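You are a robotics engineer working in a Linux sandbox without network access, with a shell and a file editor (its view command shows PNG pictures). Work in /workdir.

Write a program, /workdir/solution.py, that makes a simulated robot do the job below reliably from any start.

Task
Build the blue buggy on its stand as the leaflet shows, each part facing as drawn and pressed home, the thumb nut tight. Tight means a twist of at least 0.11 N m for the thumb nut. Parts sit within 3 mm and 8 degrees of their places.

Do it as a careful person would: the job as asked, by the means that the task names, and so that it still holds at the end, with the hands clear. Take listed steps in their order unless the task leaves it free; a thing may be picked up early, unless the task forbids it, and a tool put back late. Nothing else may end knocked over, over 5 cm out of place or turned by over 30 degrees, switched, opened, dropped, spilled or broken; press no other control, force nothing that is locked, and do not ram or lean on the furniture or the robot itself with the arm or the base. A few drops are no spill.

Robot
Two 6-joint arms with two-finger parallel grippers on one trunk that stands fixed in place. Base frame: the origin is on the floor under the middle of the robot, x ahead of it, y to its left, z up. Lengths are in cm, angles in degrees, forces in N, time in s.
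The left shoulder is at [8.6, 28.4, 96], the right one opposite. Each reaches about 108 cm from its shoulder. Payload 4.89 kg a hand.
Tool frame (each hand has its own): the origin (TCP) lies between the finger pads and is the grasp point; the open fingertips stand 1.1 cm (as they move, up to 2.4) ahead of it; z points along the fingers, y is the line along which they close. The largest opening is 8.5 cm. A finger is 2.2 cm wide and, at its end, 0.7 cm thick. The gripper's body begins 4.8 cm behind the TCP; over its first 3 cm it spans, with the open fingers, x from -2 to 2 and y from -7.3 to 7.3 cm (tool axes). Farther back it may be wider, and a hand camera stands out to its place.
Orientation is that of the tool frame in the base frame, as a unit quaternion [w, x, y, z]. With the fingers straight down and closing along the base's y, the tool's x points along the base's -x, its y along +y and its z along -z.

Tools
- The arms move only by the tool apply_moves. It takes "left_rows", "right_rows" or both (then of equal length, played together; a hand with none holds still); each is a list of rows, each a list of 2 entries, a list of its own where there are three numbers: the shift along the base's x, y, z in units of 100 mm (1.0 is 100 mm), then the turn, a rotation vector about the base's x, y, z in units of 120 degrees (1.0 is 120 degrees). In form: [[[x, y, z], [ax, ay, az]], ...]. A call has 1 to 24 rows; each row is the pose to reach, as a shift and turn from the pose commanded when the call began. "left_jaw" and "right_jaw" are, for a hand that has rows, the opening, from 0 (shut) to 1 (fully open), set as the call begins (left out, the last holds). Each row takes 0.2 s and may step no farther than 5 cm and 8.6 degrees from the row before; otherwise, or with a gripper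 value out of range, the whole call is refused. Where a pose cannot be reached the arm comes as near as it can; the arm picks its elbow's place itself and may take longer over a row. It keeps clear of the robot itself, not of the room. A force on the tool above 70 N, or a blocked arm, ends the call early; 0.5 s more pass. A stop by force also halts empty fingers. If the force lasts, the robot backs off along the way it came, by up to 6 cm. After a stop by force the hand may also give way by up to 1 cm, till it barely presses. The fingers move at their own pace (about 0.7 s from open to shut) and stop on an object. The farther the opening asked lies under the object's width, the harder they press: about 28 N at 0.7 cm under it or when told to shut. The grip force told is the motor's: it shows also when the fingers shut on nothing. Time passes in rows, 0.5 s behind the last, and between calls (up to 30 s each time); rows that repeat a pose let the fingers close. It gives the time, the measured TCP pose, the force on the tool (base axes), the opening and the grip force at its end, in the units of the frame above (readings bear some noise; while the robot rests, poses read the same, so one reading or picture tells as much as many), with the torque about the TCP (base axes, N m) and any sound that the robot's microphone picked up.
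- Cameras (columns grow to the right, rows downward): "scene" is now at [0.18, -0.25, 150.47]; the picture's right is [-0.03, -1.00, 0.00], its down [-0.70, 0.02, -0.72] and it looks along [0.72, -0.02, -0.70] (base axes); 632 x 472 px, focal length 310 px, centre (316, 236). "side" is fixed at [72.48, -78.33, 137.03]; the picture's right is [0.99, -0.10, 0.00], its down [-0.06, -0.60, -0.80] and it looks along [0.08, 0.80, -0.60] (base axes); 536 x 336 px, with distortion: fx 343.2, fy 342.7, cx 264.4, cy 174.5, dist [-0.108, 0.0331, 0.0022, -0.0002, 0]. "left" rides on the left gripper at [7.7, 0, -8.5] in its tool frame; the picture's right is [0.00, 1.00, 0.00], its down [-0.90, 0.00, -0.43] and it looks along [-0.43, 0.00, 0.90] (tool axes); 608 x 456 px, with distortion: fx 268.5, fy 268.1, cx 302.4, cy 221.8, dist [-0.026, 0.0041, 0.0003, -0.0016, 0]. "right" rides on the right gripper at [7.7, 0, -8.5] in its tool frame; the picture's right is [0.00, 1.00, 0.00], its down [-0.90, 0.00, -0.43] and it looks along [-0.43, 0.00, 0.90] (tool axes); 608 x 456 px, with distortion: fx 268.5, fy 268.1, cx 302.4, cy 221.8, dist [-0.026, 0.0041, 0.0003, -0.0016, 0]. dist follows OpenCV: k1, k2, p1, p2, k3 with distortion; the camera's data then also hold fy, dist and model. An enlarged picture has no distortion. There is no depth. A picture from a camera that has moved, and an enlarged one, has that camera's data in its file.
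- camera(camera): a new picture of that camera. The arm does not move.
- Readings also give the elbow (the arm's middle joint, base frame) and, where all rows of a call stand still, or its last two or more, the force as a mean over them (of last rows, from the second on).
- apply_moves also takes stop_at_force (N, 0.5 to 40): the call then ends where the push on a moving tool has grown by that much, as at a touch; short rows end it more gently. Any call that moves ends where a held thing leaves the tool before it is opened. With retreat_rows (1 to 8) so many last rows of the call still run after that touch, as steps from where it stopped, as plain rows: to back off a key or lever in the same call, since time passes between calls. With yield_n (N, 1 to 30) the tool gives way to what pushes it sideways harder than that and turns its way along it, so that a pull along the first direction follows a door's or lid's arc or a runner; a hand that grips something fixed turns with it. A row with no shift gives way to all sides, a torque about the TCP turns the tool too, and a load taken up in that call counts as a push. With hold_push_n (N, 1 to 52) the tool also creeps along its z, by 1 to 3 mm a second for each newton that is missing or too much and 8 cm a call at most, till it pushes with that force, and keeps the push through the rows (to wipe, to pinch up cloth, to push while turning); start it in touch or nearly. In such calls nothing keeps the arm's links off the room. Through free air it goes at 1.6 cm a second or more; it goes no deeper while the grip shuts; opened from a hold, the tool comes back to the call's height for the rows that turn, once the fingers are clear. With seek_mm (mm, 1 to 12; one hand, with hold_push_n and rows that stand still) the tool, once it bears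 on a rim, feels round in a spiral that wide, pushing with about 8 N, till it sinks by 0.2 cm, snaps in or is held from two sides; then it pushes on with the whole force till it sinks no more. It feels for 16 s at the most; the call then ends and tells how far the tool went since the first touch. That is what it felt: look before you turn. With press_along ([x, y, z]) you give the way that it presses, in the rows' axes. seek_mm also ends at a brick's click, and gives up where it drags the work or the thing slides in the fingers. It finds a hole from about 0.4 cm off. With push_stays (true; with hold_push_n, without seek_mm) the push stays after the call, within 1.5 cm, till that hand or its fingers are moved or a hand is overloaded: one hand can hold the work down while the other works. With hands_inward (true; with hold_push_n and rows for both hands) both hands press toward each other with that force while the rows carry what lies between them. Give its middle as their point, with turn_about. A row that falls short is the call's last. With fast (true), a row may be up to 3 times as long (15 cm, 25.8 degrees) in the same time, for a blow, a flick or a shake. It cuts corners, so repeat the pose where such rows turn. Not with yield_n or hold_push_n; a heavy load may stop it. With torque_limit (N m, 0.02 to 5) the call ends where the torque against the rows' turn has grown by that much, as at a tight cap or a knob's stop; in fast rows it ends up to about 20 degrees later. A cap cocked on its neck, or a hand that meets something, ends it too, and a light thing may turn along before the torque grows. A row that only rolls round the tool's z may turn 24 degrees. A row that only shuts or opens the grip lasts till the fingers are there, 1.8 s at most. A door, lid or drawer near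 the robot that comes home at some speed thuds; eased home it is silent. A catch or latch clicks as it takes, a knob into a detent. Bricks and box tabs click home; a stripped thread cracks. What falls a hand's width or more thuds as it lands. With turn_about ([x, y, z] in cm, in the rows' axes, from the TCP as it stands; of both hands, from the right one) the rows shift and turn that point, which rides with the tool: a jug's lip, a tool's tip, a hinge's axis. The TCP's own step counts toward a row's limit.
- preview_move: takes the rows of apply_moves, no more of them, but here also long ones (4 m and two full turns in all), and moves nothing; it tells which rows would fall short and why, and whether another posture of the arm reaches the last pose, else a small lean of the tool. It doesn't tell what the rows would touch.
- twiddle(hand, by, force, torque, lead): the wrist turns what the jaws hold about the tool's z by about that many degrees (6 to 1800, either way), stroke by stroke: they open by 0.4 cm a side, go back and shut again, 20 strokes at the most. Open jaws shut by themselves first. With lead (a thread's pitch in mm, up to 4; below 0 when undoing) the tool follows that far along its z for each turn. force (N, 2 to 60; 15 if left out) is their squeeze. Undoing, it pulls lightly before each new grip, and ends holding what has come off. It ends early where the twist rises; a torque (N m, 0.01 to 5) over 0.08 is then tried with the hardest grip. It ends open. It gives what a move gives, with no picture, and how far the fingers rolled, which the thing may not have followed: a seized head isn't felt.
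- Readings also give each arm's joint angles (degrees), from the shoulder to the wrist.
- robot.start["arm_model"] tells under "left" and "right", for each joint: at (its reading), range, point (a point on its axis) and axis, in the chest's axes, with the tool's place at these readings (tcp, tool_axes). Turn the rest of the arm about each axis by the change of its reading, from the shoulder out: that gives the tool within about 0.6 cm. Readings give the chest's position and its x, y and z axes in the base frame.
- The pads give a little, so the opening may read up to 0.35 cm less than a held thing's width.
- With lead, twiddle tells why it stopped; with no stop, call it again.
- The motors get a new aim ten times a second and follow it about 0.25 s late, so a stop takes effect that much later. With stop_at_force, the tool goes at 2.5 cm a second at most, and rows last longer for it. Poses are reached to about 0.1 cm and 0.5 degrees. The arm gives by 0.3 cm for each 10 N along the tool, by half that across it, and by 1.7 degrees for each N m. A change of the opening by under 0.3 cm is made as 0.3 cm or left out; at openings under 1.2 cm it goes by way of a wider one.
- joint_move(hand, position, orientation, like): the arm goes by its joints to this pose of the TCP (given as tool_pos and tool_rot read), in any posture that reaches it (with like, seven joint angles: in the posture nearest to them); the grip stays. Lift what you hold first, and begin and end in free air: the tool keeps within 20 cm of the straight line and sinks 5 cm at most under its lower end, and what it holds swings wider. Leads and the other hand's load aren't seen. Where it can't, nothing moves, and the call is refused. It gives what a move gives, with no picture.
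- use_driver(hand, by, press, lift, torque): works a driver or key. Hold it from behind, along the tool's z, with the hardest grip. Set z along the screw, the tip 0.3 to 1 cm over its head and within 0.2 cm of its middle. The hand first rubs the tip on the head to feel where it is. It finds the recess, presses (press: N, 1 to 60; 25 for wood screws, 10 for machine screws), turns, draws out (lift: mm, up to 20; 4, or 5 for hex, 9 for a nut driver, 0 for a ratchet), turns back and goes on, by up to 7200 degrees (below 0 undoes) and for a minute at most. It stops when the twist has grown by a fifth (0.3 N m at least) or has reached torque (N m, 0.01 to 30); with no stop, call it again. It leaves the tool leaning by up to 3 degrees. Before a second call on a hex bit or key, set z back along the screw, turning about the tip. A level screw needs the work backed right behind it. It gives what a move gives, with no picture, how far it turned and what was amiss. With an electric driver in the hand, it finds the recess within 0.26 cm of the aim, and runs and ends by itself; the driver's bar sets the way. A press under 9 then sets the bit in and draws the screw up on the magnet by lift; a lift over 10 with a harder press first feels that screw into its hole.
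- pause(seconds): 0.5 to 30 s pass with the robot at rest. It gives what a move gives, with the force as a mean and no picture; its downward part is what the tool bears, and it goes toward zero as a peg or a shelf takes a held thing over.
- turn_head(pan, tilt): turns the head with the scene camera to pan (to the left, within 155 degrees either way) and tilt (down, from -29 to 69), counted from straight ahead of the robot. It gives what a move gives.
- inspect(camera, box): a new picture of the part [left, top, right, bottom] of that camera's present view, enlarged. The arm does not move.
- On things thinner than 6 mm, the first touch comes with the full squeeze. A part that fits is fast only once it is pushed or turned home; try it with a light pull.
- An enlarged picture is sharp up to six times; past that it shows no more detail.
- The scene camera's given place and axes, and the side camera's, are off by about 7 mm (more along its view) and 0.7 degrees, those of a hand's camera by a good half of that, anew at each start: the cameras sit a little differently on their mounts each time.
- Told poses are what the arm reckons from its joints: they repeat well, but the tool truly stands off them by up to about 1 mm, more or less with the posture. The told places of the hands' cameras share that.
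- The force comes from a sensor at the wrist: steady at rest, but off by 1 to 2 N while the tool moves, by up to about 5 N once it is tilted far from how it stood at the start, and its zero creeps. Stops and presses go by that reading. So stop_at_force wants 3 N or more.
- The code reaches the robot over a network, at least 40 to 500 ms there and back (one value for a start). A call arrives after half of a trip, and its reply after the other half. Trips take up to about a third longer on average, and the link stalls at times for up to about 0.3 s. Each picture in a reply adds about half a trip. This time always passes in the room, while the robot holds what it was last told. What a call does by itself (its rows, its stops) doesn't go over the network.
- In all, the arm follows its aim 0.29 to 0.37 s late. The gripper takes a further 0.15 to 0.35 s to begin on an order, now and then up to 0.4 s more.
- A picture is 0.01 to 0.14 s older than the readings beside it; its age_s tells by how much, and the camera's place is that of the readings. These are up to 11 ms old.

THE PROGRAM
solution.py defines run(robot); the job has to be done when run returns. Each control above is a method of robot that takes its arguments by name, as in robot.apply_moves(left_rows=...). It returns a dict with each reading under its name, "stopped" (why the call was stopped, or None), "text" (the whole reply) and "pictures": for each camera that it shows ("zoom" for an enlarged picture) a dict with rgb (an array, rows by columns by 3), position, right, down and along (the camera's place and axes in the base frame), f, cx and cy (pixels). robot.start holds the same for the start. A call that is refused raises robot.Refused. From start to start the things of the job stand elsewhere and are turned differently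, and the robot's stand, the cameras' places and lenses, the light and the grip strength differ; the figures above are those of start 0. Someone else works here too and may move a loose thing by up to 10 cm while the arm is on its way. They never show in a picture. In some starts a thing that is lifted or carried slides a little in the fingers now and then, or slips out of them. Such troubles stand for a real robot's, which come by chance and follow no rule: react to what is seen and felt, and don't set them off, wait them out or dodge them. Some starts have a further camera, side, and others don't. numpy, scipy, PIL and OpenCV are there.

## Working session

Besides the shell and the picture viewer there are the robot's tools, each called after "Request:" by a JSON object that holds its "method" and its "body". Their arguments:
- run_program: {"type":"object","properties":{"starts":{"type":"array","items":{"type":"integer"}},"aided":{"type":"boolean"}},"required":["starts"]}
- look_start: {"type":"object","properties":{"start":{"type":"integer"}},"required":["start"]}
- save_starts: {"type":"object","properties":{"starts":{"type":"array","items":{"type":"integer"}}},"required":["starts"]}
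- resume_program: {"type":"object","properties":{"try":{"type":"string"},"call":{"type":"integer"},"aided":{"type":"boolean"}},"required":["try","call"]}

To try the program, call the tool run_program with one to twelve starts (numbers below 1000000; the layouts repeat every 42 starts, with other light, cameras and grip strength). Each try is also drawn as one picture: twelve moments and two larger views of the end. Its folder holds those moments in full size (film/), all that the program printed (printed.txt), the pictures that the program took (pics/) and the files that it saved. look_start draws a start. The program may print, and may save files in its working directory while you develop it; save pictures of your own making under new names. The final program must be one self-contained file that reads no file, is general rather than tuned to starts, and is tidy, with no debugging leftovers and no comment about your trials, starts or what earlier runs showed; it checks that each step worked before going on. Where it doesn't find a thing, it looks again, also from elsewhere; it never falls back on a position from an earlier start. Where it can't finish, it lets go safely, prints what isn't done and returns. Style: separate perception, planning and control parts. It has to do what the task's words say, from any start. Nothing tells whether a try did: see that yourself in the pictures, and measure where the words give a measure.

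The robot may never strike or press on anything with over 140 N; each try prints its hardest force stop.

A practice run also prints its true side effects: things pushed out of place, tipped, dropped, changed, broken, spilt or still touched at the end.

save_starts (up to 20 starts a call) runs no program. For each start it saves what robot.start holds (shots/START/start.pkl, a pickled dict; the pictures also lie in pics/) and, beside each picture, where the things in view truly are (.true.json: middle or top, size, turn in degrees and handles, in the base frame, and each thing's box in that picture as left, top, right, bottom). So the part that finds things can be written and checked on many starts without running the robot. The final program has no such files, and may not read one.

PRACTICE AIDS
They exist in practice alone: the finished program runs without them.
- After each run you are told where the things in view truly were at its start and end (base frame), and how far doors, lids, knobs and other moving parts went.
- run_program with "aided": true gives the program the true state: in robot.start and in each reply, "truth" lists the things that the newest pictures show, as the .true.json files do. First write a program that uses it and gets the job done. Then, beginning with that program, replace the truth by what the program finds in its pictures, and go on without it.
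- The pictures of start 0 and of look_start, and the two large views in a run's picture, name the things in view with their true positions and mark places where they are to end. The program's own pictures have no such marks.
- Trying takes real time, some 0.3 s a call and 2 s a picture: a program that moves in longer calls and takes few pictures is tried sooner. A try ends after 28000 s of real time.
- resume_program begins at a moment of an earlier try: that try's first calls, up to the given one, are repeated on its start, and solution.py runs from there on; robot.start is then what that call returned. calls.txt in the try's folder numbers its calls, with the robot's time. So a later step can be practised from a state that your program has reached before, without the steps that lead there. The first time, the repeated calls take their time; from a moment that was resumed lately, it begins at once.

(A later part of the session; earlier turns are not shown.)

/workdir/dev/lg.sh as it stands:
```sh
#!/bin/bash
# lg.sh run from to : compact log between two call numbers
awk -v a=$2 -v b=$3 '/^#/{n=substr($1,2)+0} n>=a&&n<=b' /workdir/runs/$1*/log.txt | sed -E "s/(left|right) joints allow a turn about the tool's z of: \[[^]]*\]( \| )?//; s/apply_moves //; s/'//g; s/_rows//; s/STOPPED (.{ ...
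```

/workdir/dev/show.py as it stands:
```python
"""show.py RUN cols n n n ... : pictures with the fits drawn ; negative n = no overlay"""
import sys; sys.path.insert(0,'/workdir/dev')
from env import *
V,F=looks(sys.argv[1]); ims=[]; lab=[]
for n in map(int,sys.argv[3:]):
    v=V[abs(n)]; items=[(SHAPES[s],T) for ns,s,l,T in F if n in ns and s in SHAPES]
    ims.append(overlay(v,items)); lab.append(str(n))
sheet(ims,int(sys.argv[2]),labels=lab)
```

```bash
cd /workdir && dev/lg.sh 015 350 392 230; echo ...; dev/lg.sh 015 566 612 230; echo ...; dev/lg.sh 015 775 803 230
```

```text
#350 None inspect {camera: right, box: [222, 164, 380, 283]}  
   FIT track_chassis chassis [347, 350] e0.62 p0.40 n418 [78.28 -5.06 80.62] up [-0.01  0.    1.  ] [ 0.08  0.02  0.13  0.12  0.51 -1.11]
   FIT _check pack [347, 350] e0.68 p0.84 n472 [86.58 -5.16 80.15] up [-0.03 -0.    1.  ] [-0.01  0.    0.02 -0.27  1.66  0.09]
   FIT _check pack [347, 350] e0.63 p0.81 n513 [86.57 -5.18 80.1 ] up [-0.04  0.06  1.  ] [-0.01 -0.02 -0.01  3.12  1.49 -0.83]
   MISFIT battery pack [0.04 0.   1.22] [ 0.    0.    0.04 -0.11  0.94 -0.76]
PRINT battery pack check 0.04 0.00 1.22 0.68 0.84
===== install receiver from call 350 real 466
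   PICK receiver right cost 47.1 hold 3.2 w 2.58 open 4.1 tilt 44 at [ 2.05  0.   -2.05]
#351 865.6 {right: 10, right_jaw: 0.48} -> [64.42, -35.98, 80.34] F[0.2, 2.7, -0.3] gap 4.05  
#352 None inspect {camera: right, box: [236, 152, 361, 246]}  
   FIT _pick receiver [352] e0.80 p0.43 n400 [ 65.74 -35.03  74.69] up [ 1.    0.01 -0.01] [-0.01 -0.02 -0.03  0.64 -0.19  0.13]
#353 867.0 {right: 2} -> [64.43, -35.99, 79.12] F[0.5, 1.8, -0.7] gap 4.05  
#354 868.9 {right: 6, stop_at_force: 5} -> [64.57, -36.01, 76.75] F[-0.1, 2.7, 0.1] gap 4.05  
#355 870.3 {right: 1, right_jaw: 0.0} -> [64.56, -36.1, 76.75] F[-0.3, 2.8, 0.4] gap 2.61  
#356 872.1 {right: 5} -> [64.5, -36.01, 80.24] F[-0.4, 2.4, -0.4] gap 2.61  
#357 None inspect {camera: right, box: [241, 222, 358, 310]}  
   FIT find_in_hand receiver [357] e0.81 p0.83 n199 [ 65.68 -34.97  78.22] up [1.   0.01 0.  ] [ 0.01  0.01  0.01  0.59 -0.36  0.02]
   PLACE slot=False [ 72.77 -39.04  74.69] up [ 0.  0. -1.] tilt 46
#358 876.5 {right: 12} -> [71.52, -39.23, 79.15] F[0.0, -1.5, 2.4] gap 2.61  
#359 878.2 {right: 5} -> [74.17, -40.48, 78.7] F[0.1, -2.3, 2.7] gap 2.61  
#360 None inspect {camera: right, box: [241, 222, 358, 310]}  
   FIT find_in_hand receiver [360] e0.81 p0.02 n199 [ 72.7  -39.03  77.06] up [-0. -0. -1.] [ 0.   -0.    0.01  0.09  0.09 -0.12]
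PRINT receiver: it doesnt show in the fingers
#361 881.9 {right: 12} -> [67.06, -37.24, 79.88] F[0.2, 1.3, 1.1] gap 2.61  
#362 883.6 {right: 5} -> [64.47, -36.06, 80.32] F[0.2, 2.8, -0.6] gap 2.61  
#363 886.2 {right: 9, stop_at_force: 3} -> [64.48, -36.06, 76.75] F[0.1, 2.4, 0.1] gap 2.61  
#364 887.6 {right: 1, right_jaw: 0.4} -> [64.48, -36.06, 76.75] F[0.0, 2.3, 0.1] gap 3.48  
#365 889.4 {right: 5} -> [64.47, -36.04, 80.22] F[0.3, 1.9, -0.7] gap 3.48  
== locate receiver
#366 891.5 {right: 6, right_jaw: 1.0} -> [62.69, -38.06, 86.46] F[-0.6, 0.5, 0.4] gap 8.52  
#367 None inspect {camera: right, box: [248, 183, 354, 263]}  
#368 894.9 {right: 12, right_jaw: 1.0} -> [63.48, -32.54, 86.42] F[0.0, 0.6, -0.1] gap 8.52  
#369 896.3 {right: 3} -> [63.62, -31.33, 86.44] F[0.0, 0.5, 0.1] gap 8.52  
#370 None inspect {camera: right, box: [247, 184, 354, 264]}  
   FIT find_near receiver [367, 370] e0.78 p0.48 n800 [ 65.69 -34.96  74.71] up [-1.    0.   -0.06] [  -0.02    0.06    0.   -138.   -115.12    5.27]
#371 901.0 {right: 12, right_jaw: 1.0} -> [69.25, -32.79, 86.52] F[-0.1, 0.2, 0.8] gap 8.52  
#372 901.9 {right: 1} -> [69.42, -32.89, 86.5] F[0.2, -0.4, 0.7] gap 8.52  
#373 None inspect {camera: right, box: [246, 183, 353, 263]}  
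   FIT find_near receiver [367, 370, 373] e0.72 p0.33 n1186 [ 65.7  -34.97  74.71] up [ 1.   -0.01 -0.05] [   0.01   -0.01    0.   -138.83 -113.16    9.99]
   MISFIT receiver [ -5.64  32.63 152.68] [ -12.43  -29.77   -6.09 -107.55  -37.86 -101.55]
   PICK receiver right cost 47.0 hold 3.2 w 2.58 open 4.1 tilt 42 at [ 2.05  0.   -2.05]
#374 907.1 {right: 12, right_jaw: 0.48} -> [67.22, -34.26, 83.73] F[0.0, 1.2, 1.2] gap 4.11  
#375 910.3 {right: 12} -> [65.16, -35.6, 81.05] F[0.8, 1.7, 0.2] gap 4.11  
#376 911.9 {right: 4} -> [64.55, -36.0, 80.36] F[0.5, 2.6, -0.2] gap 4.11  
#377 None inspect {camera: right, box: [238, 154, 362, 247]}  
   FIT _pick receiver [377] e0.77 p0.47 n400 [ 65.71 -34.98  74.71] up [ 1.   -0.01 -0.04] [ 0.   -0.    0.01  0.25 -0.92  0.81]
#378 913.2 {right: 2} -> [64.55, -36.0, 79.22] F[0.8, 2.1, -0.3] gap 4.11  
#379 915.4 {right: 6, stop_at_force: 5} -> [64.55, -36.01, 76.78] F[0.1, 2.5, -0.5] gap 4.11  
#380 917.0 {right: 1, right_jaw: 0.0} -> [64.54, -36.0, 76.79] F[0.2, 2.3, -0.3] gap 2.61  
#381 918.7 {right: 5} -> [64.53, -36.0, 80.33] F[-0.7, 1.8, -0.9] gap 2.61  
#382 None inspect {camera: right, box: [241, 222, 358, 310]}  
   FIT find_in_hand receiver [382] e0.80 p0.83 n200 [ 65.67 -35.    78.26] up [ 1.   -0.01 -0.  ] [ 0.01 -0.    0.03  1.16 -1.78  0.17]
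   PLACE slot=False [ 72.77 -39.04  74.69] up [ 0.  0. -1.] tilt 47
#383 923.1 {right: 12} -> [71.55, -39.27, 79.12] F[-0.1, -1.1, 2.4] gap 2.61  
#384 924.9 {right: 5} -> [74.24, -40.51, 78.65] F[-0.1, -2.7, 3.0] gap 2.61  
#385 None inspect {camera: right, box: [240, 222, 357, 310]}  
   FIT find_in_hand receiver [385] e0.80 p0.14 n223 [ 72.62 -38.95  76.08] up [ 0.05 -0.02 -1.  ] [-0.12  0.11 -0.95 -1.31 -2.64  0.05]
PRINT receiver: it doesnt show in the fingers
#386 928.5 {right: 12} -> [67.08, -37.12, 79.9] F[0.4, 0.9, -0.1] gap 2.61  
#387 930.3 {right: 5} -> [64.51, -36.04, 80.31] F[0.1, 2.5, -1.1] gap 2.61  
#388 932.9 {right: 9, stop_at_force: 3} -> [64.5, -35.97, 76.83] F[0.1, 2.2, 0.6] gap 2.61  
#389 934.2 {right: 1, right_jaw: 0.4} -> [64.5, -35.97, 76.83] F[0.1, 2.4, 0.6] gap 3.48  
#390 936.1 {right: 5} -> [64.48, -35.98, 80.32] F[-0.3, 2.0, -1.3] gap 3.48  
== locate receiver
#391 938.0 {right: 5, right_jaw: 1.0} -> [62.66, -37.98, 86.48] F[-0.4, 1.3, -0.7] gap 8.52  
#392 None inspect {camera: right, box: [247, 183, 354, 263]}  
...
#566 None inspect {camera: left, box: [231, 175, 374, 282]}  
   FIT track_chassis chassis [563, 566] e0.81 p0.75 n472 [78.25 -5.05 80.45] up [0. 0. 1.] [-0.01  0.02 -0.04  0.07 -0.27  0.07]
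   FIT _check sensor [563, 566] e0.80 p0.74 n754 [69.32 -4.96 80.27] up [0. 0. 1.] [ 0.07  0.01 -0.08  0.6  -0.18  0.04]
   FIT _check sensor [563, 566] e0.80 p0.74 n754 [69.32 -4.96 80.27] up [0. 0. 1.] [ 0.03  0.   -0.01  0.03  0.22 -0.33]
   MISFIT distance sensor [-0.01  0.02  0.4 ] [ 0.03  0.   -0.01  0.    0.22 -0.34]
PRINT distance sensor check -0.01 0.02 0.40 0.80 0.74
===== install right lamp from call 566 real 1014
   PICK right lamp right cost 14.4 hold 3.5 w 1.73 open 2.3 tilt 34 at [ 0.04 -2.43  1.16]
#567 1273.0 {left: 13, left_jaw: 1.0} -> [52.64, 45.94, 105.37] F[-0.2, -0.1, 0.4] gap 8.49  
#568 1273.9 {left: 1} -> [52.03, 48.02, 106.02] F[-0.3, -0.1, -0.3] gap 8.49  
#569 1277.5 {right: 13, right_jaw: 0.27} -> [73.83, -13.8, 83.94] F[-1.1, 2.4, -1.1] gap 2.37  
#570 1278.8 {right: 3} -> [73.82, -13.81, 80.91] F[0.0, 2.5, -1.8] gap 2.37  
#571 None inspect {camera: right, box: [244, 159, 356, 242]}  
   FIT _pick lamp [571] e0.72 p0.44 n177 [ 75.04 -13.54  74.65] up [ 0.   -0.98  0.19] [-0.04 -0.02 -0.05  0.08  0.34  0.24]
#572 1280.2 {right: 2} -> [73.81, -13.82, 79.86] F[-0.2, 2.8, -1.3] gap 2.37  
#573 1282.4 {right: 7, stop_at_force: 5} -> [73.79, -13.83, 77.39] F[-0.5, 1.8, -0.6] gap 2.37  
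#574 1283.7 {right: 1, right_jaw: 0.0} -> [73.79, -13.83, 77.39] F[-0.8, 1.9, -1.3] gap 1.71  
#575 1285.5 {right: 5} -> [73.81, -13.85, 80.85] F[0.0, 2.6, -1.3] gap 1.71  
#576 None inspect {camera: right, box: [246, 219, 353, 299]}  
   FIT find_in_hand lamp [576] e0.83 p0.18 n118 [ 75.   -13.54  78.16] up [ 0.   -0.98  0.19] [ 0.01 -0.    0.01  0.24 -0.06  0.08]
PRINT right lamp: it doesnt show in the fingers
#577 1286.9 {right: 1} -> [73.78, -13.85, 82.34] F[-0.6, 2.4, -2.4] gap 1.71  
#578 1287.9 {right: 1} -> [73.78, -13.84, 82.35] F[-0.7, 2.8, -2.3] gap 1.71  
#579 1289.1 {right: 2} -> [73.8, -13.83, 80.86] F[-0.2, 2.3, -1.6] gap 1.71  
#580 1291.6 {right: 9, stop_at_force: 3} -> [73.81, -13.8, 77.41] F[-0.3, 2.4, -0.8] gap 1.71  
#581 1293.7 {right: 1, right_jaw: 0.3} -> [73.81, -13.8, 77.41] F[-0.4, 2.1, -0.9] gap 2.52  
#582 1295.4 {right: 5} -> [73.8, -13.83, 80.97] F[-0.1, 2.5, -2.4] gap 2.52  
== locate right lamp
#583 1296.7 {right: 1} -> [73.73, -13.82, 83.95] F[-0.6, 2.4, -1.0] gap 2.52  
#584 1298.4 {right: 5, right_jaw: 1.0} -> [70.95, -14.53, 86.5] F[0.1, 0.8, -0.5] gap 8.52  
#585 None inspect {camera: right, box: [247, 183, 353, 263]}  
#586 1301.8 {right: 12, right_jaw: 1.0} -> [76.2, -16.76, 86.44] F[-0.6, 0.5, 0.3] gap 8.52  
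#587 1303.2 {right: 3} -> [77.2, -17.16, 86.43] F[-0.6, -0.1, 0.2] gap 8.52  
#588 None inspect {camera: right, box: [247, 183, 354, 263]}  
   FIT find_near lamp [585, 588] e0.78 p0.66 n565 [ 75.04 -13.47  74.65] up [ 0.01 -0.98  0.2 ] [-0.02 -0.   -0.02 -0.09  0.74  0.27]
   MISFIT right lamp [ -5.61   7.13 123.28] [  4.87  -4.83  -6.11 -53.66 -70.45  85.78]
   PICK right lamp left cost 16.3 hold 2.6 w 1.73 open 2.3 tilt 56 at [ 0.04 -1.73  1.82]
#589 1308.5 {right: 12, right_jaw: 1.0} -> [59.24, -39.06, 100.33] F[-1.0, 0.7, 0.1] gap 8.52  
#590 1310.2 {right: 5} -> [52.0, -47.98, 105.96] F[-0.1, 0.2, -0.2] gap 8.52  
#591 1313.7 {left: 12, left_jaw: 0.27} -> [62.07, 18.39, 95.91] F[0.1, 0.9, -0.2] gap 2.37  
#592 1316.8 {left: 12} -> [73.04, -14.05, 84.81] F[0.3, 2.5, 0.6] gap 2.37  
#593 1318.4 {left: 4} -> [73.03, -14.0, 80.37] F[0.1, 2.2, 0.5] gap 2.37  
#594 None inspect {camera: left, box: [257, 263, 352, 334]}  
   FIT _pick lamp [594] e0.82 p0.71 n218 [ 75.19 -13.46  74.69] up [ 0.01 -0.98  0.2 ] [0.16 0.01 0.04 0.03 0.08 0.02]
#595 1319.7 {left: 2} -> [73.22, -14.01, 79.27] F[0.4, 1.8, 0.2] gap 2.37  
#596 1321.7 {left: 6, stop_at_force: 5} -> [73.22, -14.01, 76.86] F[0.5, 2.2, 0.5] gap 2.37  
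#597 1323.1 {left: 1, left_jaw: 0.0} -> [73.24, -14.02, 76.93] F[0.5, 1.9, 2.2] gap 1.71  
#598 1324.9 {left: 5} -> [73.22, -14.04, 80.37] F[0.0, 2.1, 0.0] gap 1.71  
#599 None inspect {camera: left, box: [256, 246, 353, 318]}  
   FIT find_in_hand lamp [599] e0.74 p0.57 n163 [ 75.27 -13.59  78.17] up [ 0.01 -0.98  0.21] [ 0.05 -0.04  0.02 -0.01  0.38 -0.34]
   PLACE slot=True [69.63 -8.77 80.89] up [-0. -0.  1.] tilt 22
#600 1326.8 {left: 2} -> [73.25, -14.02, 86.33] F[0.3, 2.3, 0.3] gap 1.71  
#601 1329.9 {left: 12} -> [71.95, -12.7, 86.4] F[0.6, 1.3, 0.0] gap 1.71  
#602 1333.2 {left: 12} -> [70.77, -11.55, 86.38] F[-0.1, 0.4, 0.0] gap 1.71  
#603 1336.2 {left: 11} -> [69.72, -10.42, 86.33] F[-0.6, -0.5, -0.3] gap 1.71  
#604 1337.5 {left: 3} -> [69.74, -10.47, 84.38] F[-0.8, -0.3, -0.1] gap 1.71  
#605 None inspect {camera: left, box: [217, 190, 394, 323]}  
   FIT find_in_hand lamp [605] e0.82 p0.16 n104 [69.63 -8.27 82.36] up [-0.01  0.96  0.27] [-0.02 -0.09  0.04 74.41  1.09  1.38]
PRINT right lamp: it doesnt show in the fingers
#606 1339.2 {left: 1} -> [69.7, -10.45, 86.35] F[-0.7, -0.6, -0.4] gap 1.71  
#607 1342.4 {left: 12} -> [70.89, -11.7, 86.39] F[-0.1, 0.3, 0.0] gap 1.71  
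#608 1345.6 {left: 12} -> [72.09, -12.89, 86.34] F[0.0, 1.5, 0.0] gap 1.71  
#609 1348.5 {left: 11} -> [73.21, -14.02, 86.42] F[0.2, 2.2, -0.2] gap 1.71  
#610 1350.1 {left: 4} -> [73.2, -14.03, 80.43] F[0.1, 2.2, 0.4] gap 1.71  
#611 1353.4 {left: 9, stop_at_force: 3} -> [73.2, -13.97, 76.96] F[0.5, 2.4, 1.8] gap 1.71 STOPPED stopped in row 9 (left hand): force
#612 1354.8 {left: 1, left_jaw: 0.3} -> [73.2, -13.97, 76.95] F[0.5, 2.3, 0.5] gap 2.52  
...
#775 1660.9 {right: 5} -> [73.73, -14.07, 80.97] F[-0.5, 2.3, -2.1] gap 2.43  
PRINT GAVE UP the right lamp couldnt be put on
===== install left lamp from call 775 real 1486
   PICK left lamp left cost 31.2 hold 1.5 w 1.73 open 3.2 tilt 4 at [ 0.04 -2.32  0.31]
#776 1662.4 {right: 1} -> [73.72, -14.08, 83.9] F[-1.1, 2.6, -1.8] gap 2.43  
#777 1665.8 {right: 13, right_jaw: 1.0} -> [51.97, -47.98, 106.0] F[-1.2, 1.0, -0.8] gap 8.52  
#778 1669.5 {left: 14, left_jaw: 0.38} -> [89.83, 24.34, 81.12] F[-0.2, 0.1, 0.1] gap 3.21  
#779 None inspect {camera: left, box: [253, 193, 354, 269]}  
   FIT _pick lamp [779] e0.78 p0.65 n239 [89.34 24.43 75.18] up [ 0.   -0.98  0.2 ] [-0.04  0.01 -0.01  0.03  0.02  0.17]
#780 1670.8 {left: 2} -> [89.81, 24.35, 80.01] F[-0.1, 0.5, 0.1] gap 3.21  
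#781 1672.8 {left: 6, stop_at_force: 5} -> [89.78, 24.37, 77.61] F[-0.3, 0.4, 0.4] gap 3.21  
#782 1674.3 {left: 1, left_jaw: 0.0} -> [89.79, 24.37, 77.61] F[-0.1, 0.3, 0.2] gap 1.71  
#783 1676.1 {left: 5} -> [89.78, 24.38, 81.14] F[-0.2, 0.6, 0.0] gap 1.71  
#784 None inspect {camera: left, box: [252, 229, 356, 307]}  
   FIT find_in_hand lamp [784] e0.58 p0.62 n47 [90.59 23.98 80.15] up [0.05 0.52 0.85] [   0.37   -0.21    1.88  -28.84 -106.08   -3.22]
   PLACE None
PRINT left lamp: it sits badly in the fingers
#785 1677.6 {left: 1} -> [89.78, 24.38, 81.14] F[-0.1, 0.5, 0.2] gap 1.71  
#786 1680.2 {left: 9, stop_at_force: 3} -> [89.76, 24.36, 77.64] F[-0.2, 0.4, 0.5] gap 1.71  
#787 1682.0 {left: 1, left_jaw: 0.3} -> [89.76, 24.35, 77.63] F[-0.4, 0.3, 0.8] gap 2.52  
#788 1683.8 {left: 5} -> [89.75, 24.37, 81.13] F[-0.2, 0.2, -0.1] gap 2.52  
== locate left lamp
#789 1684.9 {left: 1} -> [89.77, 24.37, 82.64] F[-0.4, 0.3, -0.2] gap 2.52  
#790 1686.8 {left: 2, left_jaw: 1.0} -> [86.46, 25.13, 88.37] F[0.1, 0.5, 0.4] gap 8.52  
#791 None inspect {camera: left, box: [251, 189, 354, 267]}  
#792 1690.3 {left: 13, left_jaw: 1.0} -> [89.49, 19.83, 88.41] F[-0.6, -0.1, -0.2] gap 8.52  
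#793 None inspect {camera: left, box: [252, 189, 355, 266]}  
   FIT find_near lamp [791, 793] e0.79 p0.74 n571 [89.36 24.44 75.17] up [-0.01 -0.98  0.2 ] [ -0.34   0.23  -1.9   28.53 107.04   4.14]
   MISFIT left lamp [ -5.1   32.26 119.21] [ 19.99  25.75  -5.6  -56.66  66.83 -80.85]
   PICK left lamp left cost 31.3 hold 0.2 w 1.73 open 3.2 tilt 4 at [ 0.04 -2.12  0.28]
#794 1695.0 {left: 12, left_jaw: 0.38} -> [89.81, 24.27, 80.91] F[-0.5, 0.4, 0.2] gap 3.27  
#795 None inspect {camera: left, box: [253, 194, 356, 271]}  
   FIT _pick lamp [795] e0.78 p0.65 n238 [89.33 24.43 75.17] up [-0.01 -0.98  0.2 ] [-0.02 -0.01 -0.   -0.18 -0.01  0.29]
#796 1696.3 {left: 2} -> [89.79, 24.26, 79.8] F[-0.2, 0.3, 0.4] gap 3.27  
#797 1698.3 {left: 6, stop_at_force: 5} -> [89.78, 24.36, 77.43] F[-0.6, 0.2, 0.2] gap 3.27  
#798 1699.7 {left: 1, left_jaw: 0.0} -> [89.78, 24.36, 77.44] F[-0.1, 0.5, 0.6] gap 1.71  
#799 1701.4 {left: 5} -> [89.77, 24.28, 80.97] F[-0.1, 0.3, 0.2] gap 1.71  
#800 None inspect {camera: left, box: [251, 230, 357, 310]}  
   FIT find_in_hand lamp [800] e0.78 p0.26 n213 [89.34 24.34 78.71] up [-0.01 -0.98  0.2 ] [ 0.03 -0.    0.02 -0.14 -0.05  0.25]
PRINT left lamp: it doesnt show in the fingers
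#801 1702.8 {left: 1} -> [89.78, 24.37, 80.98] F[-0.1, 0.1, 0.5] gap 1.71  
#802 1705.3 {left: 9, stop_at_force: 3} -> [89.79, 24.36, 77.44] F[0.1, 0.4, 0.8] gap 1.71  
#803 1707.4 {left: 1, left_jaw: 0.3} -> [89.77, 24.36, 77.44] F[-0.1, 0.2, 0.6] gap 2.52  
```

```bash
cd /workdir && sed -i 's/^sheet(ims,int(sys.argv\[2\]),labels=lab)/cols=int(sys.argv[2]); k=min(1,1400\/cols\/608); sheet([cv2.resize(i,None,fx=k,fy=k,interpolation=cv2.INTER_AREA) for i in ims],cols,labels=lab)/' dev/show.py && python3 dev/show.py 015 3 357 360 385 576 599 605 784 800 638
```

```text
(no output)
```

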